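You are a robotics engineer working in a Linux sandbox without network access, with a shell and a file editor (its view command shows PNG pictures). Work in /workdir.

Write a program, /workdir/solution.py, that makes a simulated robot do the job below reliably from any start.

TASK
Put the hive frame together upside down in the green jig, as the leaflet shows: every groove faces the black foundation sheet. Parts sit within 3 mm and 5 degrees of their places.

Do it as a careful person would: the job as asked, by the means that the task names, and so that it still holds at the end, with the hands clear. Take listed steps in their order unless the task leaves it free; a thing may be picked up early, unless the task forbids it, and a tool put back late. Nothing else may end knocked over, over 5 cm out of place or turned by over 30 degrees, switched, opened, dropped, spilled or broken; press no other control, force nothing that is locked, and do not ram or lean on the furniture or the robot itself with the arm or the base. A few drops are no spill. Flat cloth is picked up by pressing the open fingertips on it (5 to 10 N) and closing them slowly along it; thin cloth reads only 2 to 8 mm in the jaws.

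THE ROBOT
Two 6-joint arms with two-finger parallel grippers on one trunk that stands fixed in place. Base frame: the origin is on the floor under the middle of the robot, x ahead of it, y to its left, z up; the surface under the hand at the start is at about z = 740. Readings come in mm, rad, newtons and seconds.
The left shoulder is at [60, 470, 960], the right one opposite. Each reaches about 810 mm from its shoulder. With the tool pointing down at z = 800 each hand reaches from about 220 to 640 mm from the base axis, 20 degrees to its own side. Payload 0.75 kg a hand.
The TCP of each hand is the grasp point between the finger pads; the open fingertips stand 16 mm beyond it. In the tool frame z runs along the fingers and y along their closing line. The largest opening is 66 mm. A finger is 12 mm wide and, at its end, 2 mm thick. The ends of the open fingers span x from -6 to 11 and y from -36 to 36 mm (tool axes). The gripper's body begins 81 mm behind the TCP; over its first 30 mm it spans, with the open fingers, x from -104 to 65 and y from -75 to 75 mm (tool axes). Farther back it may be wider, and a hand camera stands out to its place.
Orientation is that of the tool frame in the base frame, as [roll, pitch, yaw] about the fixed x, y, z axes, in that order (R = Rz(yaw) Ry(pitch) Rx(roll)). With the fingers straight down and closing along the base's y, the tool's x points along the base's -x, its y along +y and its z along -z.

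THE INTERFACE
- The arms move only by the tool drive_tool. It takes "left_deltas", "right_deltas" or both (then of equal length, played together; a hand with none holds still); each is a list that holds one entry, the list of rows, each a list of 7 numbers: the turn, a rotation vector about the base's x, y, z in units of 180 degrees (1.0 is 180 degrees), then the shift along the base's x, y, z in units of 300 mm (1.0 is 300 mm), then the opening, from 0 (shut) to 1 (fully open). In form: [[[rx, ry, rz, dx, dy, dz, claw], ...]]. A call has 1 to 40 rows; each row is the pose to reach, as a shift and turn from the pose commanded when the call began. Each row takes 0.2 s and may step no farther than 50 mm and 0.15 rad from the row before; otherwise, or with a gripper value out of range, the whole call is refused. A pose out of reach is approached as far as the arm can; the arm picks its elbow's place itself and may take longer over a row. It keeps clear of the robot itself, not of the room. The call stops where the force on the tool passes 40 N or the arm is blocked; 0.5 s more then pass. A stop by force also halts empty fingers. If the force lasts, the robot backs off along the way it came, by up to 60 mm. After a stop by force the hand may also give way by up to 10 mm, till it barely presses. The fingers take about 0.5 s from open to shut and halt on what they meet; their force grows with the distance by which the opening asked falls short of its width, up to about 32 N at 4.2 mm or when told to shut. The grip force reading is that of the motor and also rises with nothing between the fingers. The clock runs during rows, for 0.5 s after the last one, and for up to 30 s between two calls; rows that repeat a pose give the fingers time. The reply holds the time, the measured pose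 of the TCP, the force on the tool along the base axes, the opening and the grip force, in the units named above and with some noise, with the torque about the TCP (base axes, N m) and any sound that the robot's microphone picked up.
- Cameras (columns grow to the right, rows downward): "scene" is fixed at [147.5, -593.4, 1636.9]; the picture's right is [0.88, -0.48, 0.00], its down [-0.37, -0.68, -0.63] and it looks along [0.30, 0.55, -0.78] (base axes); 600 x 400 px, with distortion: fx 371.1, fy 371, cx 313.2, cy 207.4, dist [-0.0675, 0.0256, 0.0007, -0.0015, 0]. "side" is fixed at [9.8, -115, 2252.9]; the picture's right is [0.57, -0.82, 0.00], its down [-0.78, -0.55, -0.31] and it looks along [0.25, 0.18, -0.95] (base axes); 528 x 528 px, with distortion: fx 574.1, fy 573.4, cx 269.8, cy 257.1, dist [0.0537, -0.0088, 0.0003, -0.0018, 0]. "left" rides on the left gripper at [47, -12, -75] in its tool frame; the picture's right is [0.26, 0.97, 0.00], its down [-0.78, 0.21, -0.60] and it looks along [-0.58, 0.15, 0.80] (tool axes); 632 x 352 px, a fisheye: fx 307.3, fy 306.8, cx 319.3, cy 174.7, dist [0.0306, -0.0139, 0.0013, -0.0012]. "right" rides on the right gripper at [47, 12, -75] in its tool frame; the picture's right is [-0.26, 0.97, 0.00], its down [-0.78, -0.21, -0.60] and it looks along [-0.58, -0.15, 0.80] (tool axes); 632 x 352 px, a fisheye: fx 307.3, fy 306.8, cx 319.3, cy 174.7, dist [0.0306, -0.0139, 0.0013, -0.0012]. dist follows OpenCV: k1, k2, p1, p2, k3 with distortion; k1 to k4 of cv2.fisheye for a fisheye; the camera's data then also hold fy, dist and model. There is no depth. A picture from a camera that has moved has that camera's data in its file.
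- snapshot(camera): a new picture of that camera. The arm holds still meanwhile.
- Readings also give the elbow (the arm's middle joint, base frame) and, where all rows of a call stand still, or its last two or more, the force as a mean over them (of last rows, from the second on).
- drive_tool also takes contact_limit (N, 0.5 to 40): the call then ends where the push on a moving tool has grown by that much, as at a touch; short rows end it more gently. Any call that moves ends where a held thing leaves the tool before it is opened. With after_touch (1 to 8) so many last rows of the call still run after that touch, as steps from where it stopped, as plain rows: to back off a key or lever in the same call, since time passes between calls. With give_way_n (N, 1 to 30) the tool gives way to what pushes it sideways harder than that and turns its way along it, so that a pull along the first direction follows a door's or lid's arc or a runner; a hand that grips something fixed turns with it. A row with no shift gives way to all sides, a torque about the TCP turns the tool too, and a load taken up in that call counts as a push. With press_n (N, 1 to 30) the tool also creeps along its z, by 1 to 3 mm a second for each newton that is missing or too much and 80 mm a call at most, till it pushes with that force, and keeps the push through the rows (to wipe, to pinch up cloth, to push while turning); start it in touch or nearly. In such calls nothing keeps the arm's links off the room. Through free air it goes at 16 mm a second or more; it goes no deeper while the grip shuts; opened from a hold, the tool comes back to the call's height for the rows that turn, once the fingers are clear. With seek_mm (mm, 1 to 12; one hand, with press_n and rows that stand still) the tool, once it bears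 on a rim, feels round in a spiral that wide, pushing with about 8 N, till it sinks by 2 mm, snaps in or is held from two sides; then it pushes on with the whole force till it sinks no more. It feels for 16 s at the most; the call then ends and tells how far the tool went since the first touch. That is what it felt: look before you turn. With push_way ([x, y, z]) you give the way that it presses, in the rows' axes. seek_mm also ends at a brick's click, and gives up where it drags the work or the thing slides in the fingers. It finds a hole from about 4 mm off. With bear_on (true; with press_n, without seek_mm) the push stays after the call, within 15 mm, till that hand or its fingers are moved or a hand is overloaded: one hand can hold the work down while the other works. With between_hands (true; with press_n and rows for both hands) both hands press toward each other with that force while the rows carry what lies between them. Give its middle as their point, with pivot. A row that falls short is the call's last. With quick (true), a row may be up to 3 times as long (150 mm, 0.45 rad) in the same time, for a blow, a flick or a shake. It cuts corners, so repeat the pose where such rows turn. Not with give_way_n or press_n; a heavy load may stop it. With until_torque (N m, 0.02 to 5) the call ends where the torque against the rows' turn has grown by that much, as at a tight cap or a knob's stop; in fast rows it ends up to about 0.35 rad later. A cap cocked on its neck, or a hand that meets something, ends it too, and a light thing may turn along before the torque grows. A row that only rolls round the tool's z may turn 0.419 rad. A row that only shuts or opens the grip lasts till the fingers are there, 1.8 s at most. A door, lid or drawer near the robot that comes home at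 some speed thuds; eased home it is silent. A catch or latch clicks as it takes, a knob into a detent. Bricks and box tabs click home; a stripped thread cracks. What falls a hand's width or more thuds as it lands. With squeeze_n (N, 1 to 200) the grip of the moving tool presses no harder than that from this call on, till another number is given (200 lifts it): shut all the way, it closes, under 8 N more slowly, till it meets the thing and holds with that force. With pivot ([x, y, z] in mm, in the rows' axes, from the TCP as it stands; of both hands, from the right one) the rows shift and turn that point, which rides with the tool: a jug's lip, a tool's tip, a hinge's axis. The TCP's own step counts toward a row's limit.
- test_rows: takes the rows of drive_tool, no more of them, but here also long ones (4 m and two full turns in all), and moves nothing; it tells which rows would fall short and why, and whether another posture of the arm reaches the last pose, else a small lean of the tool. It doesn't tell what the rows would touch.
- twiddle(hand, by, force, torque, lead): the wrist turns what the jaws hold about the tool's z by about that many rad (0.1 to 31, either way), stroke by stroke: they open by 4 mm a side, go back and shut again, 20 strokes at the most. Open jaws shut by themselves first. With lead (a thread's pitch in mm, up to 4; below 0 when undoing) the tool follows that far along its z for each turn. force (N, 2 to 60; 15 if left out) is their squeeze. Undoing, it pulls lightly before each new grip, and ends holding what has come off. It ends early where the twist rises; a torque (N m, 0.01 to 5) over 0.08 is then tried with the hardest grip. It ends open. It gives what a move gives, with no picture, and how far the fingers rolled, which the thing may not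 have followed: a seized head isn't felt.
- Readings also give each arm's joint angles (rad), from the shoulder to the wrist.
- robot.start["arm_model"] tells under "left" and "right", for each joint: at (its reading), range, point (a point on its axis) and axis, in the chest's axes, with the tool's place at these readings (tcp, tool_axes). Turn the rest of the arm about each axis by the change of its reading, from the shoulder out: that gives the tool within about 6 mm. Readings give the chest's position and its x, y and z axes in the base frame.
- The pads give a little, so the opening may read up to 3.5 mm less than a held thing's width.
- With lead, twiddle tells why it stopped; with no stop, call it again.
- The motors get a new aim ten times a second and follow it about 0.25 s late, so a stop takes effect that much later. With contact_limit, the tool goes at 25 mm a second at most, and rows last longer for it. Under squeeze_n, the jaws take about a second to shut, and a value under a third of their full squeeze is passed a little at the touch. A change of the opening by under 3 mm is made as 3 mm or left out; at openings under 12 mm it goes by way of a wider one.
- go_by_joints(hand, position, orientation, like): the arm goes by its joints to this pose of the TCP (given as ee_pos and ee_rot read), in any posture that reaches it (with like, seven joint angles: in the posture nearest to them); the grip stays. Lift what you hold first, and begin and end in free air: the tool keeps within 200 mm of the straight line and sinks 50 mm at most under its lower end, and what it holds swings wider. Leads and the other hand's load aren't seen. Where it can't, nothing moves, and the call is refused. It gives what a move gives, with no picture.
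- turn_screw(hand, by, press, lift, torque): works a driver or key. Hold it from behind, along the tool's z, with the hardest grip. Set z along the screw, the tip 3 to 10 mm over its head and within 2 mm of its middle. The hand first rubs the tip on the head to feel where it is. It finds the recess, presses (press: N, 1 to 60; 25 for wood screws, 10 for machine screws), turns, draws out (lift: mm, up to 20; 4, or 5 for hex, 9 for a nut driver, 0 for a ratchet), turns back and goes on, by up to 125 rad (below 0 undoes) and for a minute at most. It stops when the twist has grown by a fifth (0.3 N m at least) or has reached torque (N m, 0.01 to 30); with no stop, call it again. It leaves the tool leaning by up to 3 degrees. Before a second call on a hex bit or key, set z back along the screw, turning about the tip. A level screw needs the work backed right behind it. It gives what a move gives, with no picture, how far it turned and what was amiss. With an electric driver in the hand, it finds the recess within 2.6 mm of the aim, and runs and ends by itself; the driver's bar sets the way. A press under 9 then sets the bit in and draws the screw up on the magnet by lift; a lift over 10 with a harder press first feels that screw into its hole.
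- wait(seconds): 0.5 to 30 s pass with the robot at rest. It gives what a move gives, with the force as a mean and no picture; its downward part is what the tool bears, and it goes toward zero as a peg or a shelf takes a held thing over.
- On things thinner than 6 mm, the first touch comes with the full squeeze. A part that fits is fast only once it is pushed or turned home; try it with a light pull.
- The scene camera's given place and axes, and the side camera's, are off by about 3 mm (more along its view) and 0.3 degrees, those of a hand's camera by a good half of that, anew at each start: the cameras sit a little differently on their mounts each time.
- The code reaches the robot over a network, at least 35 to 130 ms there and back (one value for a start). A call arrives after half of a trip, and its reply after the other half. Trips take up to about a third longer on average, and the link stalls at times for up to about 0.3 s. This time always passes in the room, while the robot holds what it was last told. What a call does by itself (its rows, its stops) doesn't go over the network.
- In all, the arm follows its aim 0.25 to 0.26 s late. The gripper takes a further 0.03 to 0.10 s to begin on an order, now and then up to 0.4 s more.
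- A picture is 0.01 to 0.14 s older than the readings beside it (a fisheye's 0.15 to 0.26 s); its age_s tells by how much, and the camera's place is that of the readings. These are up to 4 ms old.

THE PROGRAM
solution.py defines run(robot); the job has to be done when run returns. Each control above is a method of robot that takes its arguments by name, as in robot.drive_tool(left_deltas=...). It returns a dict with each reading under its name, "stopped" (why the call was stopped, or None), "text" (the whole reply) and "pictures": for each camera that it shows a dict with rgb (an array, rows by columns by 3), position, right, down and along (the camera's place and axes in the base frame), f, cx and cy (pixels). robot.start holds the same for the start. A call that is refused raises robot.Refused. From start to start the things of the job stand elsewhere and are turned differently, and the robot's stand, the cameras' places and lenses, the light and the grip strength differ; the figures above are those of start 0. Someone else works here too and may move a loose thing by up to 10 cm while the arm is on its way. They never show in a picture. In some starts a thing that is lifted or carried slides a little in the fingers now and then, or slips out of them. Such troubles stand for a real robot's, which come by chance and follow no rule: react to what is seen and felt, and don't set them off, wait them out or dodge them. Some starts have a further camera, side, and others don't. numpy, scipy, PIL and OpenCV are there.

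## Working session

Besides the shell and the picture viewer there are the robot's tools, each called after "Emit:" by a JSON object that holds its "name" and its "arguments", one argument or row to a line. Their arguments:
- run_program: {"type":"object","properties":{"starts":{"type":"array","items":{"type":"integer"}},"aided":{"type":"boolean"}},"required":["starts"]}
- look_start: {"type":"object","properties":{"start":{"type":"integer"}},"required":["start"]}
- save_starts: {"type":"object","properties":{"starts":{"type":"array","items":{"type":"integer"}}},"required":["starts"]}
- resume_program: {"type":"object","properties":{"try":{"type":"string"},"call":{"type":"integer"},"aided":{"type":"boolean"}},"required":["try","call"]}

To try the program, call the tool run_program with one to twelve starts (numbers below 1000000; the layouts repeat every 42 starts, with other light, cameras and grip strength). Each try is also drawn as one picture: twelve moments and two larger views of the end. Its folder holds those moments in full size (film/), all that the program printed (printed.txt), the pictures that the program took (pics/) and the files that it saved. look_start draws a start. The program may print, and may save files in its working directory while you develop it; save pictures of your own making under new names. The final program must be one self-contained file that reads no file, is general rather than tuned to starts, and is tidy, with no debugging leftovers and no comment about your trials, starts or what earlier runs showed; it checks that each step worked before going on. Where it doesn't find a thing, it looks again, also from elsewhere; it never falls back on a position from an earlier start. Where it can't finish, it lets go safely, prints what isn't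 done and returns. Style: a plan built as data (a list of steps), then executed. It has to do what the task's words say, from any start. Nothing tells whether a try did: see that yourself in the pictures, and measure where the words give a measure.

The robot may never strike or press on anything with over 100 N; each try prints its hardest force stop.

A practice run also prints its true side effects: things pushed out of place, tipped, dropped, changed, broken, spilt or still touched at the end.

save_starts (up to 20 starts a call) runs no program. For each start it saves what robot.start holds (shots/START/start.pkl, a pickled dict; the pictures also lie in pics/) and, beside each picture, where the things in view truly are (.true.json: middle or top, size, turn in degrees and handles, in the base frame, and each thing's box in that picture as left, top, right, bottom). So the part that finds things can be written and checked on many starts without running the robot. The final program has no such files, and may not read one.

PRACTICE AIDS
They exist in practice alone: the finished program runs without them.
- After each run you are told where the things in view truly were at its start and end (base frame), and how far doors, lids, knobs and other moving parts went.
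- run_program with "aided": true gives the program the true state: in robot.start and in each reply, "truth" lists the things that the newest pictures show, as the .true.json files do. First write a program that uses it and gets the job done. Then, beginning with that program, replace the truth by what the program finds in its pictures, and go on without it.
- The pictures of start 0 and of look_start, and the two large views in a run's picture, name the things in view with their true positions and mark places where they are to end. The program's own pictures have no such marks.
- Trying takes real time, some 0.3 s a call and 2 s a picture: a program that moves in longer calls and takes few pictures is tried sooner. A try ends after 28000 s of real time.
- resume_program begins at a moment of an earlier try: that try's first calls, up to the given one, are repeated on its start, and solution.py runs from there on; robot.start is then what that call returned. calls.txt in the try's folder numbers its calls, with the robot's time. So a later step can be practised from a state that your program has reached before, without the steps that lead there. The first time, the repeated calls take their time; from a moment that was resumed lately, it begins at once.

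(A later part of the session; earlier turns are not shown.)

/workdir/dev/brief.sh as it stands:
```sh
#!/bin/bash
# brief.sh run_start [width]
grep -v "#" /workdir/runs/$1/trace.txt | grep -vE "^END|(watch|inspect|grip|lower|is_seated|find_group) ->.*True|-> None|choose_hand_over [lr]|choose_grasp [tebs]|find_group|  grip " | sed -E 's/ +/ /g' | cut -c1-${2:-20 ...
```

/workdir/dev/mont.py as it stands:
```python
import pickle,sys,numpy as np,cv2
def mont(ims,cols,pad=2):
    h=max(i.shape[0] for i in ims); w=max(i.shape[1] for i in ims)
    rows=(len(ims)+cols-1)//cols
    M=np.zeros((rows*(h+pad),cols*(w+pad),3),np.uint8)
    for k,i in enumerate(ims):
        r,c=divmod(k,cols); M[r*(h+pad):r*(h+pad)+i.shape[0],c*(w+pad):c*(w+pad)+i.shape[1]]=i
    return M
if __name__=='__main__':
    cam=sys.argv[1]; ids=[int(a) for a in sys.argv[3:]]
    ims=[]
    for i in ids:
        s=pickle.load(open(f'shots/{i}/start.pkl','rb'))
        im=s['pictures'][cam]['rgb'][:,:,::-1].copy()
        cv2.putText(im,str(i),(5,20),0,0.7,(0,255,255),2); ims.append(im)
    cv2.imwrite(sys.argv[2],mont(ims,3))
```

```bash
cd /workdir; cat dev/ov.py; grep -n "#" runs/021_start21/trace.txt | grep "end bar B" | sed -n '8,60p' | cut -c1-170; ls runs/021_start21 runs/021_start21/film | head -40
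```

```text
"""ov.py run out.png scale cols ids... : pictures with the model (after) drawn in"""
import sys,pickle,glob;sys.path.insert(0,'/workdir/dev')
from core import *
from mont import mont
from servo import rundir
def load(run): return pickle.load(open(rundir(run)+'/log.pkl','rb'))
CL={'jig':(255,0,255),'top bar':(0,255,255),'bottom bar':(255,255,0),'sheet':(0,0,255),'end bar A':(255,128,0),'end bar B':(0,128,255),'rack':(0,255,0),'rest':(0,255,0),'leaflet':(255,0,0)}
def draw(e,sc,poses=None,balls=False,crop=None,flip=True):
    im=cv2.resize(e['data']['rgb'][:,:,::-1].copy(),None,fx=sc,fy=sc,interpolation=cv2.INTER_CUBIC)
    p=Picture(e['data'],e['eye'],e['balls'],e['grey'])
    if poses is None: poses=e.get('after') or {n:v[0] for n,v in e['before'].items()}
    for n,T in poses.items():
        o=outline(p,SHAPES[n],T,[(SHAPES[m],U) for m,U in poses.items() if m!=n])
        for uv in p.lens.project(apply(T,o.points)):
            u,v=((uv+.5)*sc-.5).round().astype(int);im[v:v+(1 if sc<2 else 2),u:u+(1 if sc<2 else 2)]=CL[n]
    if crop: x0,y0,x1,y1=[int(c*sc) for c in crop];im=im[y0:y1,x0:x1].copy()
    if flip and e['cam'] in HANDS: im=im[::-1,::-1].copy()
    return im
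if __name__=='__main__':
    L=load(sys.argv[1]);sc=float(sys.argv[3]);ims=[]
    ids=[]
    for a in sys.argv[5:]:
        if '-' in a: x,y=a.split('-');ids+=[str(i) for i in range(int(x),min(int(y)+1,len(L)))]
        else: ids.append(a)
    for a in ids:
        i=int(a.rstrip('rb'));e=L[i]
        im=draw(e,sc,{} if a.endswith('r') else {n:v[0] for n,v in e['before'].items()} if a.endswith('b') else None)
        cv2.putText(im,f"{a} {e['cam']}",(5,20),0,0.7,(0,255,255),2);ims.append(im)
    cv2.imwrite('/workdir/view/'+sys.argv[2].split('/')[-1],mont(ims,int(sys.argv[4])))
280:[ 561.9 c241]         #77 left end bar B: False n143 m0.26 f0.76 s9 | n145 m0.34 f0.82 s9 | n146 m0.46 f0.92 s10 moved [0. 0. 0.] g0.0
283:[ 568.3 c243]         #78 left end bar B: False n158 m0.16 f0.88 s0 | n150 m0.10 f0.86 s0 | n147 m0.16 f0.94 s0 moved [0. 0. 0.] g0.0
297:[ 598.2 c254]         #84 left end bar B: True n185 m0.70 f1.00 s2 | n203 m0.67 f0.98 s2 | n188 m0.69 f0.98 s1 moved [-2.7  7.5  6.1] g0.8
302:[ 601.5 c256]         #85 left end bar B: True n160 m0.61 f0.97 s15 | n149 m0.62 f0.97 s4 | n151 m0.85 f0.99 s3 moved [ 1.  -2.9 -5. ] g0.2
306:[ 604.2 c258]         #86 left end bar B: None n149 m0.37 f0.88 s2 | n140 m0.16 f0.86 s1 | n143 m0.42 f0.98 s3 moved [0. 0. 0.] g0.2
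308:[ 608.5 c260]         #87 left end bar B: None n142 m0.36 f0.91 s2 | n142 m0.34 f0.91 s1 | n129 m0.27 f0.89 s2 moved [0. 0. 0.] g0.2
316:[ 612.9 c262]     #88 left end bar B: True n84 m0.37 f0.90 s4 | n84 m0.69 f0.97 s2 | n82 m0.71 f0.99 s0 moved [-1.3 -1.3 -4.5] g1.2
329:[ 644.2 c278]       #90 right end bar B: None n128 m0.45 f0.65 s4 | n129 m0.44 f0.65 s2 | n128 m0.46 f0.65 s1 | n127 m0.12 f0.72 s2 moved [0. 0. 0.] g1.2
332:[ 648.6 c280]       #91 right end bar B: True n142 m0.54 f0.71 s4 | n144 m0.55 f0.70 s3 | n153 m0.52 f0.69 s1 | n143 m0.57 f0.71 s0 moved [-4.6 -3.2 -4. ] g1.2
335:[ 657.8 c282]       #92 right end bar B: True n152 m0.65 f0.89 s3 | n147 m0.71 f0.93 s1 | n146 m0.71 f0.94 s0 | n152 m0.71 f0.93 s0 moved [ 0.4 -1.3  0.6] g2.0
341:[ 666.0 c284]       #93 right end bar B: True n101 m0.50 f0.92 s7 | n94 m0.71 f0.95 s7 | n96 m0.73 f0.94 s4 | n93 m0.72 f0.92 s2 moved [ 1.8 -1.2  2.9] g2.8
352:[ 702.7 c303]       #95 left end bar B: True n118 m0.61 f0.98 s1 | n118 m0.62 f0.98 s0 | n116 m0.60 f0.99 s0 | n114 m0.58 f1.00 s0 moved [ 0.1 -1.7  1.3] g2.8
356:[ 707.7 c305]       #96 left end bar B: None n96 m0.41 f0.90 s2 | n96 m0.41 f0.89 s1 | n95 m0.53 f0.86 s2 | n98 m0.38 f1.00 s2 moved [0. 0. 0.] g2.8
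360:[ 710.6 c307]       #97 left end bar B: None n122 m0.38 f0.85 s2 | n122 m0.38 f0.86 s1 | n122 m0.42 f0.86 s0 | n117 m0.41 f0.86 s0 moved [0. 0. 0.] g2.8
364:[ 714.2 c309]       #98 left end bar B: False n154 m0.24 f0.69 s3 | n154 m0.25 f0.67 s1 | n153 m0.31 f0.68 s2 | n162 m0.32 f0.65 s2 moved [0. 0. 0.] g2.8
371:[ 727.6 c318]       #100 left end bar B: False n141 m0.24 f0.73 s2 | n140 m0.25 f0.72 s1 | n139 m0.25 f0.72 s0 | n143 m0.25 f0.73 s0 moved [0. 0. 0.] g2.8
376:[ 746.0 c327]         #102 left end bar B: True n72 m0.57 f1.00 s1 | n72 m0.58 f1.00 s1 | n69 m0.61 f1.00 s0 | n83 m0.63 f0.98 s1 moved [ 0.1 -0.5 -0.1] g2.8
379:[ 750.1 c329]         #103 left end bar B: True n49 m0.53 f0.98 s0 | n89 m0.51 f0.99 s7 | n58 m0.26 f1.00 s1 | n59 m0.31 f1.00 s1 moved [-0.  -0.1  0. ] g2.8
388:[ 781.0 c342]         #105 left end bar B: True n79 m0.37 f1.00 s4 | n80 m0.72 f1.00 s2 | n84 m0.83 f0.99 s1 | n122 m0.57 f0.94 s1 moved [ 9.5  2.1 -0.8] g2.8
391:[ 786.3 c344]         #106 left end bar B: False n67 m0.09 f0.79 s0 | n48 m0.44 f0.95 s6 | n46 m0.46 f0.98 s1 | n54 m0.63 f1.00 s1 moved [0. 0. 0.] g2.8
401:[ 805.0 c352]         #108 left end bar B: False n126 m0.11 f0.49 s0 | n124 m0.10 f0.48 s0 | n138 m0.11 f0.47 s3 | n128 m0.16 f0.57 s4 moved [0. 0. 0.] g2.8
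404:[ 809.3 c354]         #109 left end bar B: None n54 m0.02 f0.67 s0 | n56 m0.02 f0.65 s0 | n51 m0.17 f0.49 s2 | n37 m0.00 f0.26 s6 moved [0. 0. 0.] g2.8
418:[ 832.3 c361]       #111 left end bar B: None n110 m0.35 f0.95 s0 | n110 m0.35 f0.94 s0 | n110 m0.39 f0.85 s3 | n111 m0.40 f0.87 s1 moved [0. 0. 0.] g2.8
421:[ 837.1 c363]       #112 left end bar B: True n157 m0.55 f0.93 s3 | n154 m0.53 f0.94 s2 | n150 m0.32 f0.95 s1 | n122 m0.38 f0.93 s2 moved [ 9.   0.4 -0.7] g2.8
425:[ 842.0 c365]       #113 left end bar B: False n120 m0.03 f0.17 s0 | n117 m0.03 f0.18 s0 | n114 m0.01 f0.19 s0 | n115 m0.17 f0.44 s7 moved [0. 0. 0.] g2.8
428:[ 845.8 c367]       #114 left end bar B: False n117 m0.00 f0.13 s0 | n116 m0.00 f0.13 s0 | n148 m0.07 f0.22 s4 | n144 m0.19 f0.38 s3 moved [0. 0. 0.] g2.8
434:[ 862.7 c378]       #116 left end bar B: False n175 m0.02 f0.25 s0 | n141 m0.03 f0.23 s1 | n124 m0.28 f0.42 s7 | n81 m0.31 f0.67 s7 moved [0. 0. 0.] g2.8
441:[ 899.1 c394]         #118 left end bar B: None n50 m0.05 f0.66 s0 | n52 m0.04 f0.63 s0 | n77 m0.04 f0.58 s3 | n24 m0.20 f0.45 s3 moved [0. 0. 0.] g2.8
444:[ 911.5 c397]         #119 left end bar B: False n100 m0.02 f0.29 s0 | n102 m0.02 f0.29 s0 | n72 m0.19 f0.71 s18 | n33 m0.22 f0.99 s6 moved [0. 0. 0.] g2.8
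454:[ 927.1 c404]         #121 left end bar B: False n106 m0.04 f0.34 s0 | n103 m0.06 f0.34 s0 | n101 m0.05 f0.38 s1 | n56 m0.08 f0.52 s6 moved [0. 0. 0.] g2.8
457:[ 930.5 c406]         #122 left end bar B: False n110 m0.12 f0.47 s0 | n108 m0.10 f0.47 s1 | n98 m0.28 f0.56 s6 | n93 m0.08 f0.34 s0 moved [0. 0. 0.] g2.8
467:[ 946.6 c413]         #124 left end bar B: False n76 m0.13 f0.70 s0 | n72 m0.17 f0.74 s0 | n58 m0.11 f0.71 s1 | n86 m0.16 f0.77 s2 moved [0. 0. 0.] g2.8
471:[ 950.5 c415]         #125 left end bar B: False n117 m0.11 f0.44 s0 | n113 m0.11 f0.42 s1 | n137 m0.32 f0.60 s7 | n68 m0.17 f0.57 s22 moved [0. 0. 0.] g2.8
485:[ 969.0 c421]       #127 left end bar B: False n133 m0.14 f0.52 s1 | n129 m0.27 f0.75 s16 | n129 m0.29 f0.77 s3 | n112 m0.40 f0.99 s5 moved [0. 0. 0.] g2.8
489:[ 976.0 c423]       #128 left end bar B: False n141 m0.02 f0.17 s0 | n145 m0.01 f0.19 s0 | n142 m0.12 f0.32 s4 | n111 m0.13 f0.36 s6 moved [0. 0. 0.] g2.8
493:[ 980.8 c425]       #129 left end bar B: False n120 m0.04 f0.28 s0 | n118 m0.03 f0.29 s2 | n117 m0.02 f0.25 s0 | n125 m0.11 f0.42 s4 moved [0. 0. 0.] g2.8
497:[ 985.2 c427]       #130 left end bar B: False n145 m0.20 f0.80 s0 | n139 m0.18 f0.78 s0 | n110 m0.25 f0.85 s1 | n111 m0.16 f0.85 s1 moved [0. 0. 0.] g2.8
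508:[ 997.8 c432]       #132 left end bar B: False n133 m0.06 f0.31 s1 | n127 m0.07 f0.32 s1 | n106 m0.20 f0.58 s6 | n103 m0.22 f0.60 s3 moved [0. 0. 0.] g2.8
511:[1007.7 c434]       #133 left end bar B: True n151 m0.25 f0.86 s0 | n149 m0.48 f0.86 s2 | n94 m0.64 f1.00 s15 | n92 m0.63 f1.00 s4 moved [ 5.6 23.2 22.6] g2.8
514:[1012.9 c436]       #134 left end bar B: False n60 m0.00 f0.18 s0 | n57 m0.00 f0.20 s0 | n89 m0.21 f0.42 s4 | n120 m0.25 f0.50 s4 moved [0. 0. 0.] g2.8
517:[1016.5 c438]       #135 left end bar B: False n71 m0.01 f0.15 s0 | n74 m0.01 f0.16 s0 | n86 m0.12 f0.40 s5 | n86 m0.31 f0.50 s5 moved [0. 0. 0.] g2.8
524:[1039.1 c447]       #137 left end bar B: False n91 m0.10 f0.35 s0 | n94 m0.10 f0.35 s0 | n74 m0.22 f0.41 s1 | n92 m0.00 f0.01 s0 moved [0. 0. 0.] g2.8
531:[1064.4 c460]         #139 left end bar B: True n73 m0.50 f0.81 s1 | n74 m0.50 f0.82 s1 | n73 m0.53 f0.83 s0 | n74 m0.55 f0.83 s0 moved [0.3 0.2 0.3] g2.8
535:[1068.2 c462]         #140 left end bar B: True n40 m0.47 f0.99 s2 | n79 m0.67 f0.98 s13 | n77 m0.67 f0.99 s2 | n33 m0.06 f0.18 s1 moved [-11.    3.5   1.4] g2.8
546:[1087.2 c469]         #142 left end bar B: None n41 m0.10 f0.35 s0 | n46 m0.15 f0.42 s2 | n47 m0.25 f0.73 s3 | n37 m0.21 f0.65 s1 moved [0. 0. 0.] g2.8
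549:[1090.5 c471]         #143 left end bar B: False n82 m0.07 f0.71 s0 | n49 m0.31 f0.94 s8 | n64 m0.48 f0.99 s2 | n43 m0.05 f0.22 s3 moved [0. 0. 0.] g2.8
559:[1121.7 c483]         #145 left end bar B: False n72 m0.27 f0.55 s0 | n78 m0.40 f0.54 s5 | n79 m0.39 f0.56 s1 | n52 m0.23 f0.49 s1 moved [0. 0. 0.] g2.8
562:[1129.3 c485]         #146 left end bar B: False n86 m0.19 f0.82 s3 | n69 m0.19 f0.92 s4 | n104 m0.58 f0.97 s8 | n107 m0.67 f0.99 s3 moved [0. 0. 0.] g2.8
577:[1157.5 c491]       #147 left end bar B: False n112 m0.20 f0.55 s1 | n113 m0.19 f0.63 s1 | n92 m0.27 f0.69 s1 | n81 m0.28 f0.58 s3 moved [0. 0. 0.] g2.8
runs/021_start21:
calls.txt
film
film.png
log.pkl
mov.pkl
pics
printed.txt
solution.py
trace.txt

runs/021_start21/film:
00_0s.png
01_37s.png
02_83s.png
03_143s.png
04_204s.png
05_300s.png
06_420s.png
07_578s.png
08_730s.png
09_909s.png
10_1068s.png
11_1192s.png
```

```bash
cd /workdir; python dev/ov.py 21_21 a.png 1.25 2 84 85 87 92 95 98
```

```text
(no output)
```

View /workdir/view/a.png

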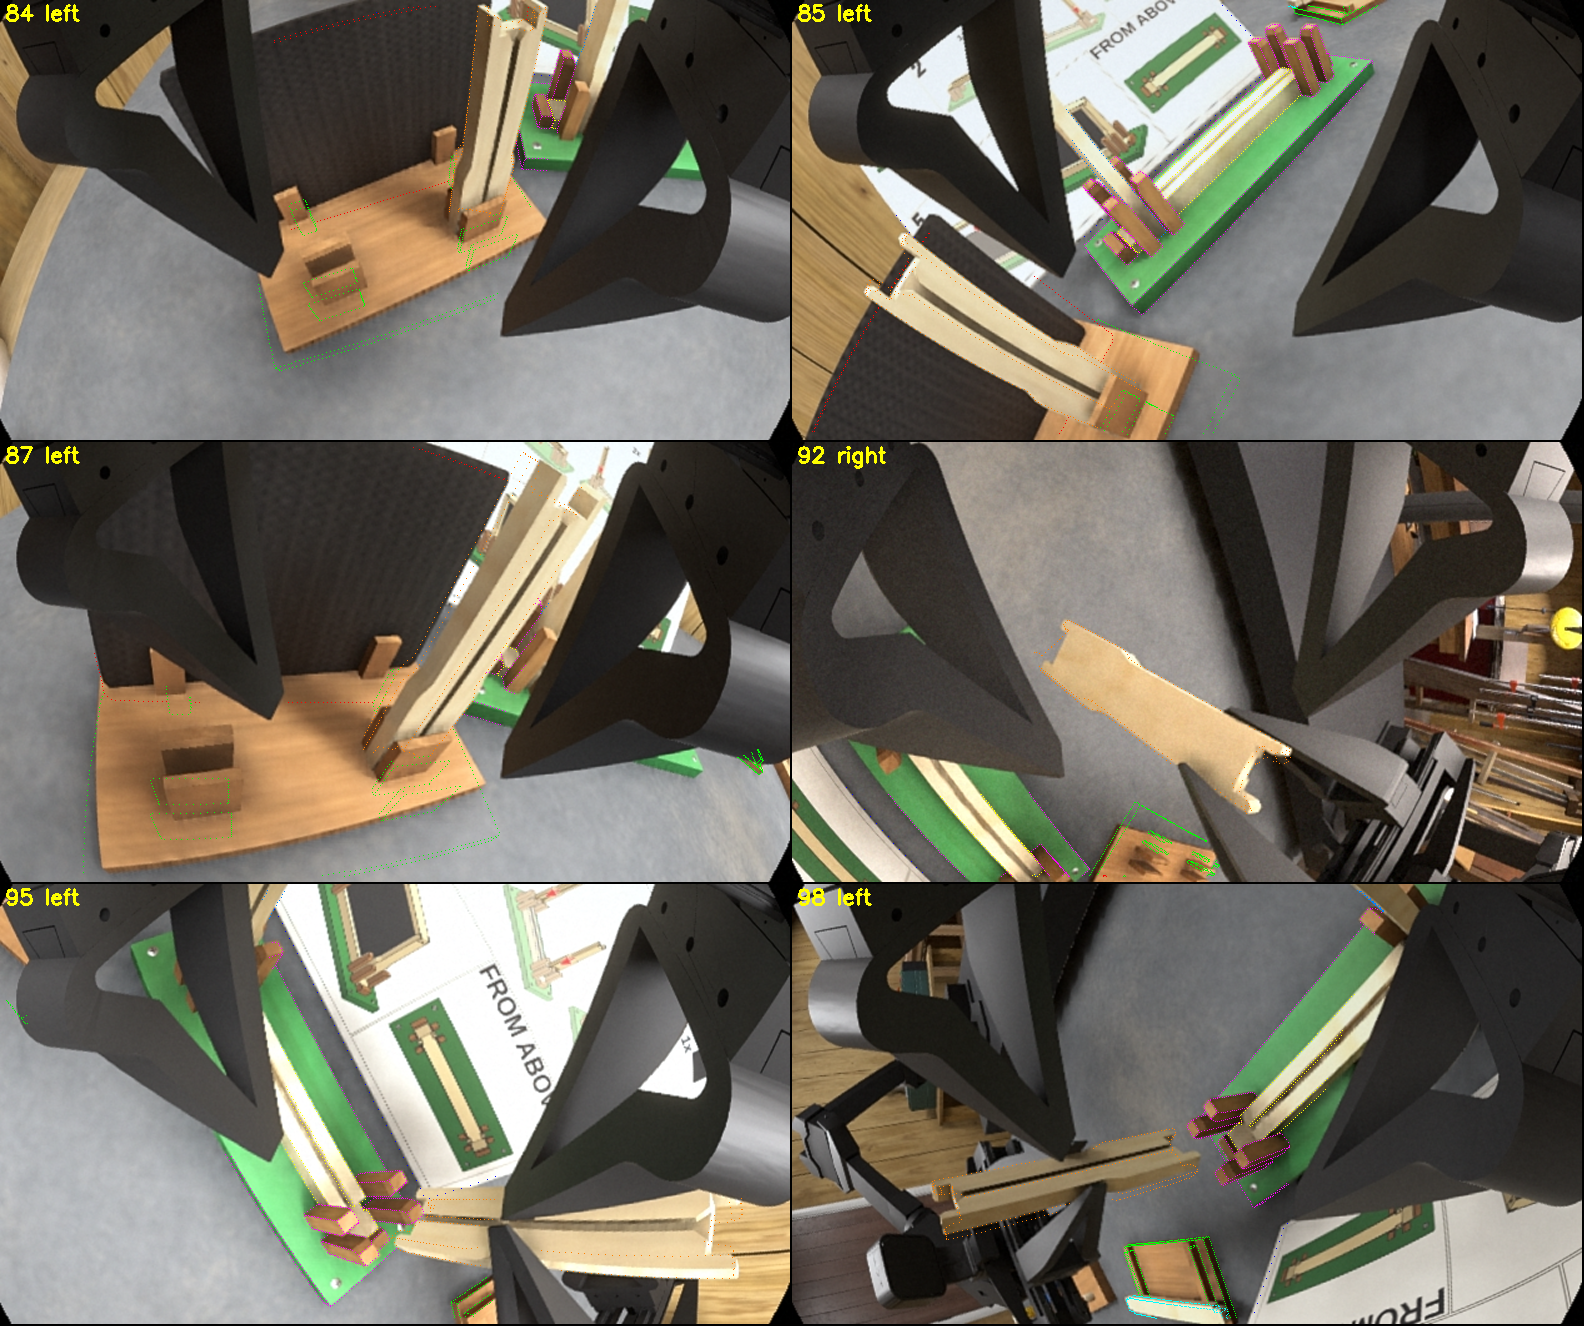

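```bash
cd /workdir; for s in 15 27 42 24; do echo "=== $s"; cat runs/021_start$s/printed.txt | cut -c1-150 | head -30; done; dev/brief.sh 021_start27 150 | sed -n '/DROPPED end/,$p' | head -70
```

```text
=== 15
[219 c93] DROPPED end bar A left [500.4, 366.7, 920.1] 0.0
[219 c93] Trying to stand the left end bar on it: the end bar A left the left hand.
[273 c112] Trying to stand the left end bar on it: the end bar A was not found.
[316 c128] Trying to stand the left end bar on it: the end bar A was not found.
[374 c146] Trying to stand the left end bar on it: the end bar A was not found.
[442 c170] Trying to stand the left end bar on it: the end bar A is not where it was.
[480 c188] Trying to stand the left end bar on it: the end bar A was not found.
[546 c211] Trying to stand the left end bar on it: the end bar A can't be gripped where it is.
[556 c213] Not done: stand the left end bar on it; stand the right end bar on it; slide in the sheet; set the bottom bar on top; check the frame; take
=== 27
[91 c41] DROPPED top bar right [374.0, -37.5, 894.0] 0.0
[91 c41] Trying to lay in the top bar: the top bar left the right hand.
[272 c126] DROPPED end bar A left [430.1, 363.7, 907.5] 9.2
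[272 c126] Trying to stand the left end bar on it: the left arm was stopped.
[305 c137] Trying to stand the left end bar on it: the end bar A has slid too far in the left hand.
[315 c139] Trying to stand the left end bar on it: no way for the left arm.
[318 c140] Trying to stand the left end bar on it: no way for the left arm.
[322 c141] Trying to stand the left end bar on it: no way for the left arm.
[325 c142] Trying to stand the left end bar on it: no way for the left arm.
[328 c143] Trying to stand the left end bar on it: no way for the left arm.
[331 c144] Trying to lay down what is held: no way for the left arm.
[335 c145] Trying to lay down what is held: no way for the left arm.
[338 c146] Trying to lay down what is held: no way for the left arm.
[342 c147] Trying to lay down what is held: no way for the left arm.
[345 c148] Trying to lay down what is held: no way for the left arm.
[349 c149] Trying to lay down what is held: no way for the left arm.
[352 c150] Trying to lay down what is held: no way for the left arm.
[352 c150] Trying to take the left hand away: no way back for the left arm.
[352 c150] Trying to take the left hand away: no way back for the left arm.
[352 c150] Trying to take the left hand away: no way back for the left arm.
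[352 c150] Trying to take the left hand away: no way back for the left arm.
[352 c150] Trying to take the left hand away: no way back for the left arm.
[352 c150] Trying to take the left hand away: no way back for the left arm.
[352 c150] Trying to take the left hand away: no way back for the left arm.
[358 c151] Not done: stand the left end bar on it; stand the right end bar on it; slide in the sheet; set the bottom bar on top; check the frame; take
=== 42
[83 c39] DROPPED top bar right [543.1, -53.4, 888.2] 0.0
[83 c39] Trying to lay in the top bar: the top bar left the right hand.
[409 c194] DROPPED end bar B left [442.8, 91.5, 1011.2] 0.0
[409 c194] Trying to stand the right end bar on it: the end bar B left the left hand.
[450 c210] Trying to stand the right end bar on it: the end bar B can't be gripped where it is.
[452 c212] Trying to stand the right end bar on it: the end bar B can't be gripped where it is.
[452 c213] Trying to stand the right end bar on it: the end bar B can't be gripped where it is.
[452 c214] Trying to stand the right end bar on it: the end bar B can't be gripped where it is.
[452 c215] Trying to stand the right end bar on it: the end bar B can't be gripped where it is.
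[452 c216] Trying to stand the right end bar on it: the end bar B can't be gripped where it is.
[462 c218] Not done: stand the right end bar on it; slide in the sheet; set the bottom bar on top; check the frame; take the hands away.
=== 24
[258 c120] DROPPED end bar A left [437.4, 647.9, 906.9] 0.0
[258 c120] Trying to stand the left end bar on it: the end bar A left the left hand.
[315 c139] Trying to stand the left end bar on it: the end bar A was not found.
[356 c155] Trying to stand the left end bar on it: the end bar A was not found.
[394 c176] Trying to stand the left end bar on it: the end bar A was not found.
[429 c191] Trying to stand the left end bar on it: the end bar A was not found.
[470 c207] Trying to stand the left end bar on it: the end bar A was not found.
[513 c227] Trying to stand the left end bar on it: the end bar A is not where it was.
[519 c229] Not done: stand the left end bar on it; stand the right end bar on it; slide in the sheet; set the bottom bar on top; check the frame; take
DROPPED end bar A left [430.1, 363.7, 907.5] 9.2
Trying to stand the left end bar on it: the left arm was stopped.
[ 272.2 c126] put left end bar A Way(c=0.00 s=0 roll=0.00 drop=0)
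[ 287.0 c130] watch right end bar A 0.5 4
Trying to stand the left end bar on it: the end bar A has slid too far in the left hand.
[ 304.6 c137] choose_hand_over -> (G(p=[ 2. -0. 42.] z=[-1. 0. -0.] x=[ 0. 0. -1.] w=9.6 c=0.08), T[448.2 -49.8 881.4]) (0.7s cpu)
[ 304.6 c137] hand_over left end bar A G(p=[ 2. -0. 42.] z=[-1. 0. -0.] x=[ 0. 0. -1.] w=9.6 c=0.08) T[448.2 -49.8 881.4]
[ 304.6 c137] park right
[ 313.1 c138] park right
Trying to stand the left end bar on it: no way for the left arm.
[ 315.1 c139] choose_hand_over -> (G(p=[ 0. -0. 40.] z=[-0. 0. 1.] x=[-1. 0. -0.] w=9.6 c=0.12), T[356.6 -59.4 934.4]) (0.7s cpu)
[ 315.1 c139] hand_over left end bar A G(p=[ 0. -0. 40.] z=[-0. 0. 1.] x=[-1. 0. -0.] w=9.6 c=0.12) T[356.6 -59.4 934.4]
[ 315.1 c139] park right
Trying to stand the left end bar on it: no way for the left arm.
[ 318.3 c140] choose_hand_over -> (G(p=[ 1. -0. 40.] z=[-0.6 0. 0.8] x=[-0.8 0. -0.6] w=9.6 c=0.06), T[488.5 -24.5 909.6]) (0.7s cpu)
[ 318.3 c140] hand_over left end bar A G(p=[ 1. -0. 40.] z=[-0.6 0. 0.8] x=[-0.8 0. -0.6] w=9.6 c=0.06) T[488.5 -24.5 909.6]
[ 318.3 c140] park right
Trying to stand the left end bar on it: no way for the left arm.
[ 321.5 c141] choose_hand_over -> (G(p=[-1. -0. 40.] z=[0.3 0. 0.9] x=[-0.9 0. 0.3] w=9.6 c=0.13), T[350.1 -90. 948.6]) (0.7s cpu)
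[ 321.5 c141] hand_over left end bar A G(p=[-1. -0. 40.] z=[0.3 0. 0.9] x=[-0.9 0. 0.3] w=9.6 c=0.13) T[350.1 -90. 948.6]
[ 321.5 c141] park right
Trying to stand the left end bar on it: no way for the left arm.
[ 324.8 c142] choose_hand_over -> (G(p=[ 0. -0. 40.] z=[-0.2 0. 1. ] x=[-1. 0. -0.2] w=9.6 c=0.06), T[441.3 -75.5 945.3]) (0.7s cpu)
[ 324.8 c142] hand_over left end bar A G(p=[ 0. -0. 40.] z=[-0.2 0. 1. ] x=[-1. 0. -0.2] w=9.6 c=0.06) T[441.3 -75.5 945.3]
[ 324.8 c142] park right
Trying to stand the left end bar on it: no way for the left arm.
[ 328.0 c143] give_up
[ 328.0 c143] set_down left
[ 328.0 c143] park right
Trying to lay down what is held: no way for the left arm.
[ 331.2 c144] set_down left
[ 331.2 c144] park right
Trying to lay down what is held: no way for the left arm.
[ 334.9 c145] set_down left
[ 334.9 c145] park right
Trying to lay down what is held: no way for the left arm.
[ 338.3 c146] set_down left
[ 338.3 c146] park right
Trying to lay down what is held: no way for the left arm.
[ 341.6 c147] set_down left
[ 341.6 c147] park right
Trying to lay down what is held: no way for the left arm.
[ 345.0 c148] set_down left
[ 345.0 c148] park right
Trying to lay down what is held: no way for the left arm.
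[ 348.6 c149] set_down left
[ 348.6 c149] park right
Trying to lay down what is held: no way for the left arm.
[ 352.0 c150] park left
Trying to take the left hand away: no way back for the left arm.
[ 352.0 c150] park left
Trying to take the left hand away: no way back for the left arm.
[ 352.0 c150] park left
Trying to take the left hand away: no way back for the left arm.
[ 352.0 c150] park left
Trying to take the left hand away: no way back for the left arm.
[ 352.0 c150] park left
Trying to take the left hand away: no way back for the left arm.
[ 352.0 c150] park left
Trying to take the left hand away: no way back for the left arm.
[ 352.0 c150] park left
Trying to take the left hand away: no way back for the left arm.
[ 352.0 c150] park right
Not done: stand the left end bar on it; stand the right end bar on it; slide in the sheet; set the bottom bar on top; check the frame; take the hands 
```

```bash
cd /workdir; grep "#" runs/021_start27/trace.txt | grep "end bar A" | tail -8 | cut -c1-170; grep "#" runs/021_start42/trace.txt | grep "end bar B" | tail -8 | cut -c1-170;  grep "#" runs/021_start15/trace.txt | grep "end bar A" | tail -32 | cut -c1-170; grep END runs/021_start{27,42,15}/trace.txt | grep "end bar"
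```

```text
[ 244.6 c113]       #37 left end bar A: True n185 m0.94 f1.00 s1 moved [ 0.6 -1.2 -0.9] g2.0
[ 250.3 c115]     #38 left end bar A: True n82 m0.55 f1.00 s1 moved [ 0.2  0.2 -0. ] g2.0
[ 287.0 c131]       #40 right end bar A: True n75 m0.17 f0.65 s10 | n75 m0.17 f0.63 s5 | n121 m0.28 f0.80 s2 | n109 m0.77 f1.00 s9 moved [  7.2 -16.8  47.4] g3.0
[ 293.7 c133]       #41 right end bar A: True n84 m0.78 f0.97 s2 moved [-1.3 -1.   0.4] g4.0
[ 300.2 c135]       #42 right end bar A: True n94 m0.05 f1.00 s2 | n95 m0.83 f1.00 s1 moved [1.7 1.7 0.2] g5.0
[ 304.6 c137]       #43 right end bar A: True n61 m0.90 f1.00 s1 moved [0.1 0.  0. ] g6.0
[ 381.9 c180]     #55 left end bar B: True n93 m0.84 f1.00 s1 moved [-0.1  0.4  0.2] g2.0
[ 445.4 c208]         #62 left end bar B: True n158 m0.88 f1.00 s1 moved [ 0.7 -0.4 -0.4] g1.0
[ 449.5 c210]         #63 left end bar B: True n159 m0.83 f1.00 s4 moved [0.3 0.  0.1] g2.0
[ 452.2 c212]       #64 left end bar B: True n159 m0.87 f1.00 s1 moved [-0.1  0.2 -0.1] g3.0
[ 452.2 c213]       #65 left end bar B: True n157 m0.48 f0.98 s1 | n163 m0.90 f1.00 s0 moved [0.1 1.1 0.5] g4.0
[ 452.2 c214]       #66 left end bar B: True n158 m0.89 f1.00 s0 moved [-0. -0. -0.] g5.0
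[ 452.2 c215]       #67 left end bar B: True n158 m0.88 f1.00 s1 moved [-0.   0.1  0. ] g6.0
[ 452.2 c216]       #68 left end bar B: True n158 m0.90 f1.00 s0 moved [-0.  0.  0.] g7.0
[ 182.8 c77]       #28 left end bar A: True n142 m0.86 f1.00 s1 moved [-0.8  1.5  0.5] g2.0
[ 193.9 c80]     #29 left end bar A: True n86 m0.67 f1.00 s1 | n84 m0.74 f1.00 s2 | n91 m0.90 f1.00 s1 moved [-0.3  3.5 -1.6] g2.0
[ 264.3 c108]         #36 left end bar A: False n165 m0.01 f0.10 s0 | n165 m0.01 f0.11 s0 | n167 m0.01 f0.14 s0 moved [0. 0. 0.] g0.0
[ 268.1 c110]         #37 left end bar A: False n175 m0.05 f0.29 s1 | n175 m0.03 f0.30 s0 | n177 m0.05 f0.30 s0 moved [0. 0. 0.] g0.0
[ 273.2 c112]         #38 left end bar A: False n192 m0.08 f0.32 s2 | n154 m0.15 f0.77 s13 | n155 m0.13 f0.81 s7 moved [0. 0. 0.] g0.0
[ 303.1 c124]         #44 left end bar A: False n174 m0.00 f0.12 s0 | n174 m0.00 f0.12 s0 | n174 m0.00 f0.12 s0 moved [0. 0. 0.] g0.0
[ 309.7 c126]         #45 left end bar A: False n137 m0.26 f0.99 s12 | n136 m0.26 f0.99 s11 | n138 m0.28 f0.99 s5 moved [0. 0. 0.] g0.0
[ 316.0 c128]         #46 left end bar A: False n183 m0.24 f0.38 s1 | n187 m0.24 f0.37 s1 | n187 m0.23 f0.37 s1 moved [0. 0. 0.] g0.0
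[ 355.5 c141]         #52 left end bar A: False n117 m0.10 f0.99 s0 | n119 m0.11 f0.99 s0 | n95 m0.05 f1.00 s0 moved [0. 0. 0.] g0.0
[ 367.2 c144]         #53 left end bar A: False n160 m0.28 f0.98 s1 | n160 m0.28 f0.98 s1 | n161 m0.28 f0.99 s0 moved [0. 0. 0.] g0.0
[ 373.5 c146]         #54 left end bar A: False n165 m0.08 f0.45 s0 | n165 m0.07 f0.45 s0 | n165 m0.12 f0.50 s0 moved [0. 0. 0.] g0.0
[ 401.2 c157]         #60 left end bar A: None n164 m0.49 f1.00 s1 | n164 m0.48 f1.00 s1 | n167 m0.49 f1.00 s1 moved [0. 0. 0.] g0.0
[ 409.6 c159]         #61 left end bar A: False n167 m0.24 f0.49 s5 | n166 m0.30 f0.49 s4 | n169 m0.08 f0.37 s2 moved [0. 0. 0.] g0.0
[ 416.0 c161]         #62 left end bar A: True n163 m0.50 f1.00 s14 | n164 m0.49 f1.00 s12 | n164 m0.46 f1.00 s5 moved [-14.6 -21.7  -1.1] g0.0
[ 419.7 c163]         #63 left end bar A: False n178 m0.00 f0.05 s0 | n179 m0.00 f0.05 s0 | n178 m0.01 f0.08 s0 moved [0. 0. 0.] g0.0
[ 422.5 c165]         #64 left end bar A: False n175 m0.01 f0.10 s0 | n174 m0.01 f0.10 s0 | n170 m0.07 f0.26 s3 moved [0. 0. 0.] g0.0
[ 425.9 c167]         #65 left end bar A: False n163 m0.01 f0.04 s0 | n163 m0.01 f0.04 s0 | n155 m0.00 f0.04 s0 moved [0. 0. 0.] g0.0
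[ 442.1 c170]     #66 left end bar A: False n116 m0.03 f0.73 s0 | n123 m0.02 f0.73 s1 | n278 m0.06 f0.80 s1 moved [0. 0. 0.] g0.0
[ 447.9 c172]       #67 left end bar A: False n176 m0.01 f0.08 s0 | n168 m0.01 f0.08 s0 | n176 m0.03 f0.11 s0 moved [0. 0. 0.] g0.0
[ 472.2 c184]         #73 left end bar A: False n115 m0.14 f1.00 s6 | n111 m0.18 f1.00 s9 | n108 m0.17 f1.00 s5 moved [0. 0. 0.] g0.0
[ 475.9 c186]         #74 left end bar A: False n149 m0.05 f0.77 s5 | n152 m0.06 f0.74 s4 | n105 m0.04 f0.88 s0 moved [0. 0. 0.] g0.0
[ 480.0 c188]         #75 left end bar A: False n136 m0.05 f1.00 s11 | n135 m0.06 f1.00 s10 | n146 m0.19 f1.00 s6 moved [0. 0. 0.] g0.0
[ 512.7 c200]         #81 left end bar A: False n158 m0.19 f0.99 s3 | n158 m0.22 f0.99 s3 | n159 m0.21 f0.99 s3 moved [0. 0. 0.] g0.0
[ 517.6 c202]         #82 left end bar A: False n168 m0.34 f1.00 s12 | n169 m0.35 f1.00 s10 | n159 m0.39 f1.00 s4 moved [0. 0. 0.] g0.0
[ 522.8 c204]         #83 left end bar A: None n170 m0.39 f1.00 s0 | n162 m0.47 f1.00 s1 | n163 m0.34 f1.00 s1 moved [0. 0. 0.] g0.0
[ 526.2 c206]         #84 left end bar A: None n159 m0.39 f0.91 s3 | n156 m0.41 f0.91 s3 | n156 m0.37 f0.99 s2 moved [0. 0. 0.] g0.0
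[ 531.7 c208]         #85 left end bar A: True n168 m0.56 f1.00 s0 | n168 m0.56 f1.00 s0 | n138 m0.42 f1.00 s7 moved [-0.7  2.2  0.3] g0.0
[ 546.2 c211]         #86 left end bar A: False n155 m0.32 f0.93 s0 | n155 m0.32 f0.93 s0 | n149 m0.49 f0.98 s4 moved [0. 0. 0.] g0.0
runs/021_start27/trace.txt:END end bar A [551.5 125.2 868.2] [ 97.  -11.6 114.2]
runs/021_start27/trace.txt:END end bar B [492.5 282.8 829.5] [254.8  47.   75.6]
runs/021_start42/trace.txt:END end bar A [544.3  78.  834.1] [98.4 -1.7 79.8]
runs/021_start42/trace.txt:END end bar B [501.7 158.2 756.4] [178.5  40.6   2. ]
runs/021_start15/trace.txt:END end bar B [536.  267.8 829.5] [233.2   3.9  75.6]
runs/021_start15/trace.txt:END end bar A [909.3 585.  875. ] [ 548.9 -370.6  121.6]
```

```bash
cd /workdir; python dev/ov.py 21_42 a.png 1.25 2 62 63 57 58; python dev/ov.py 21_15 b.png 1.0 3 30-38 40 41 47; python dev/ov.py 21_27 c.png 1.25 2 40 41 42 43
```

```text
(no output)
```

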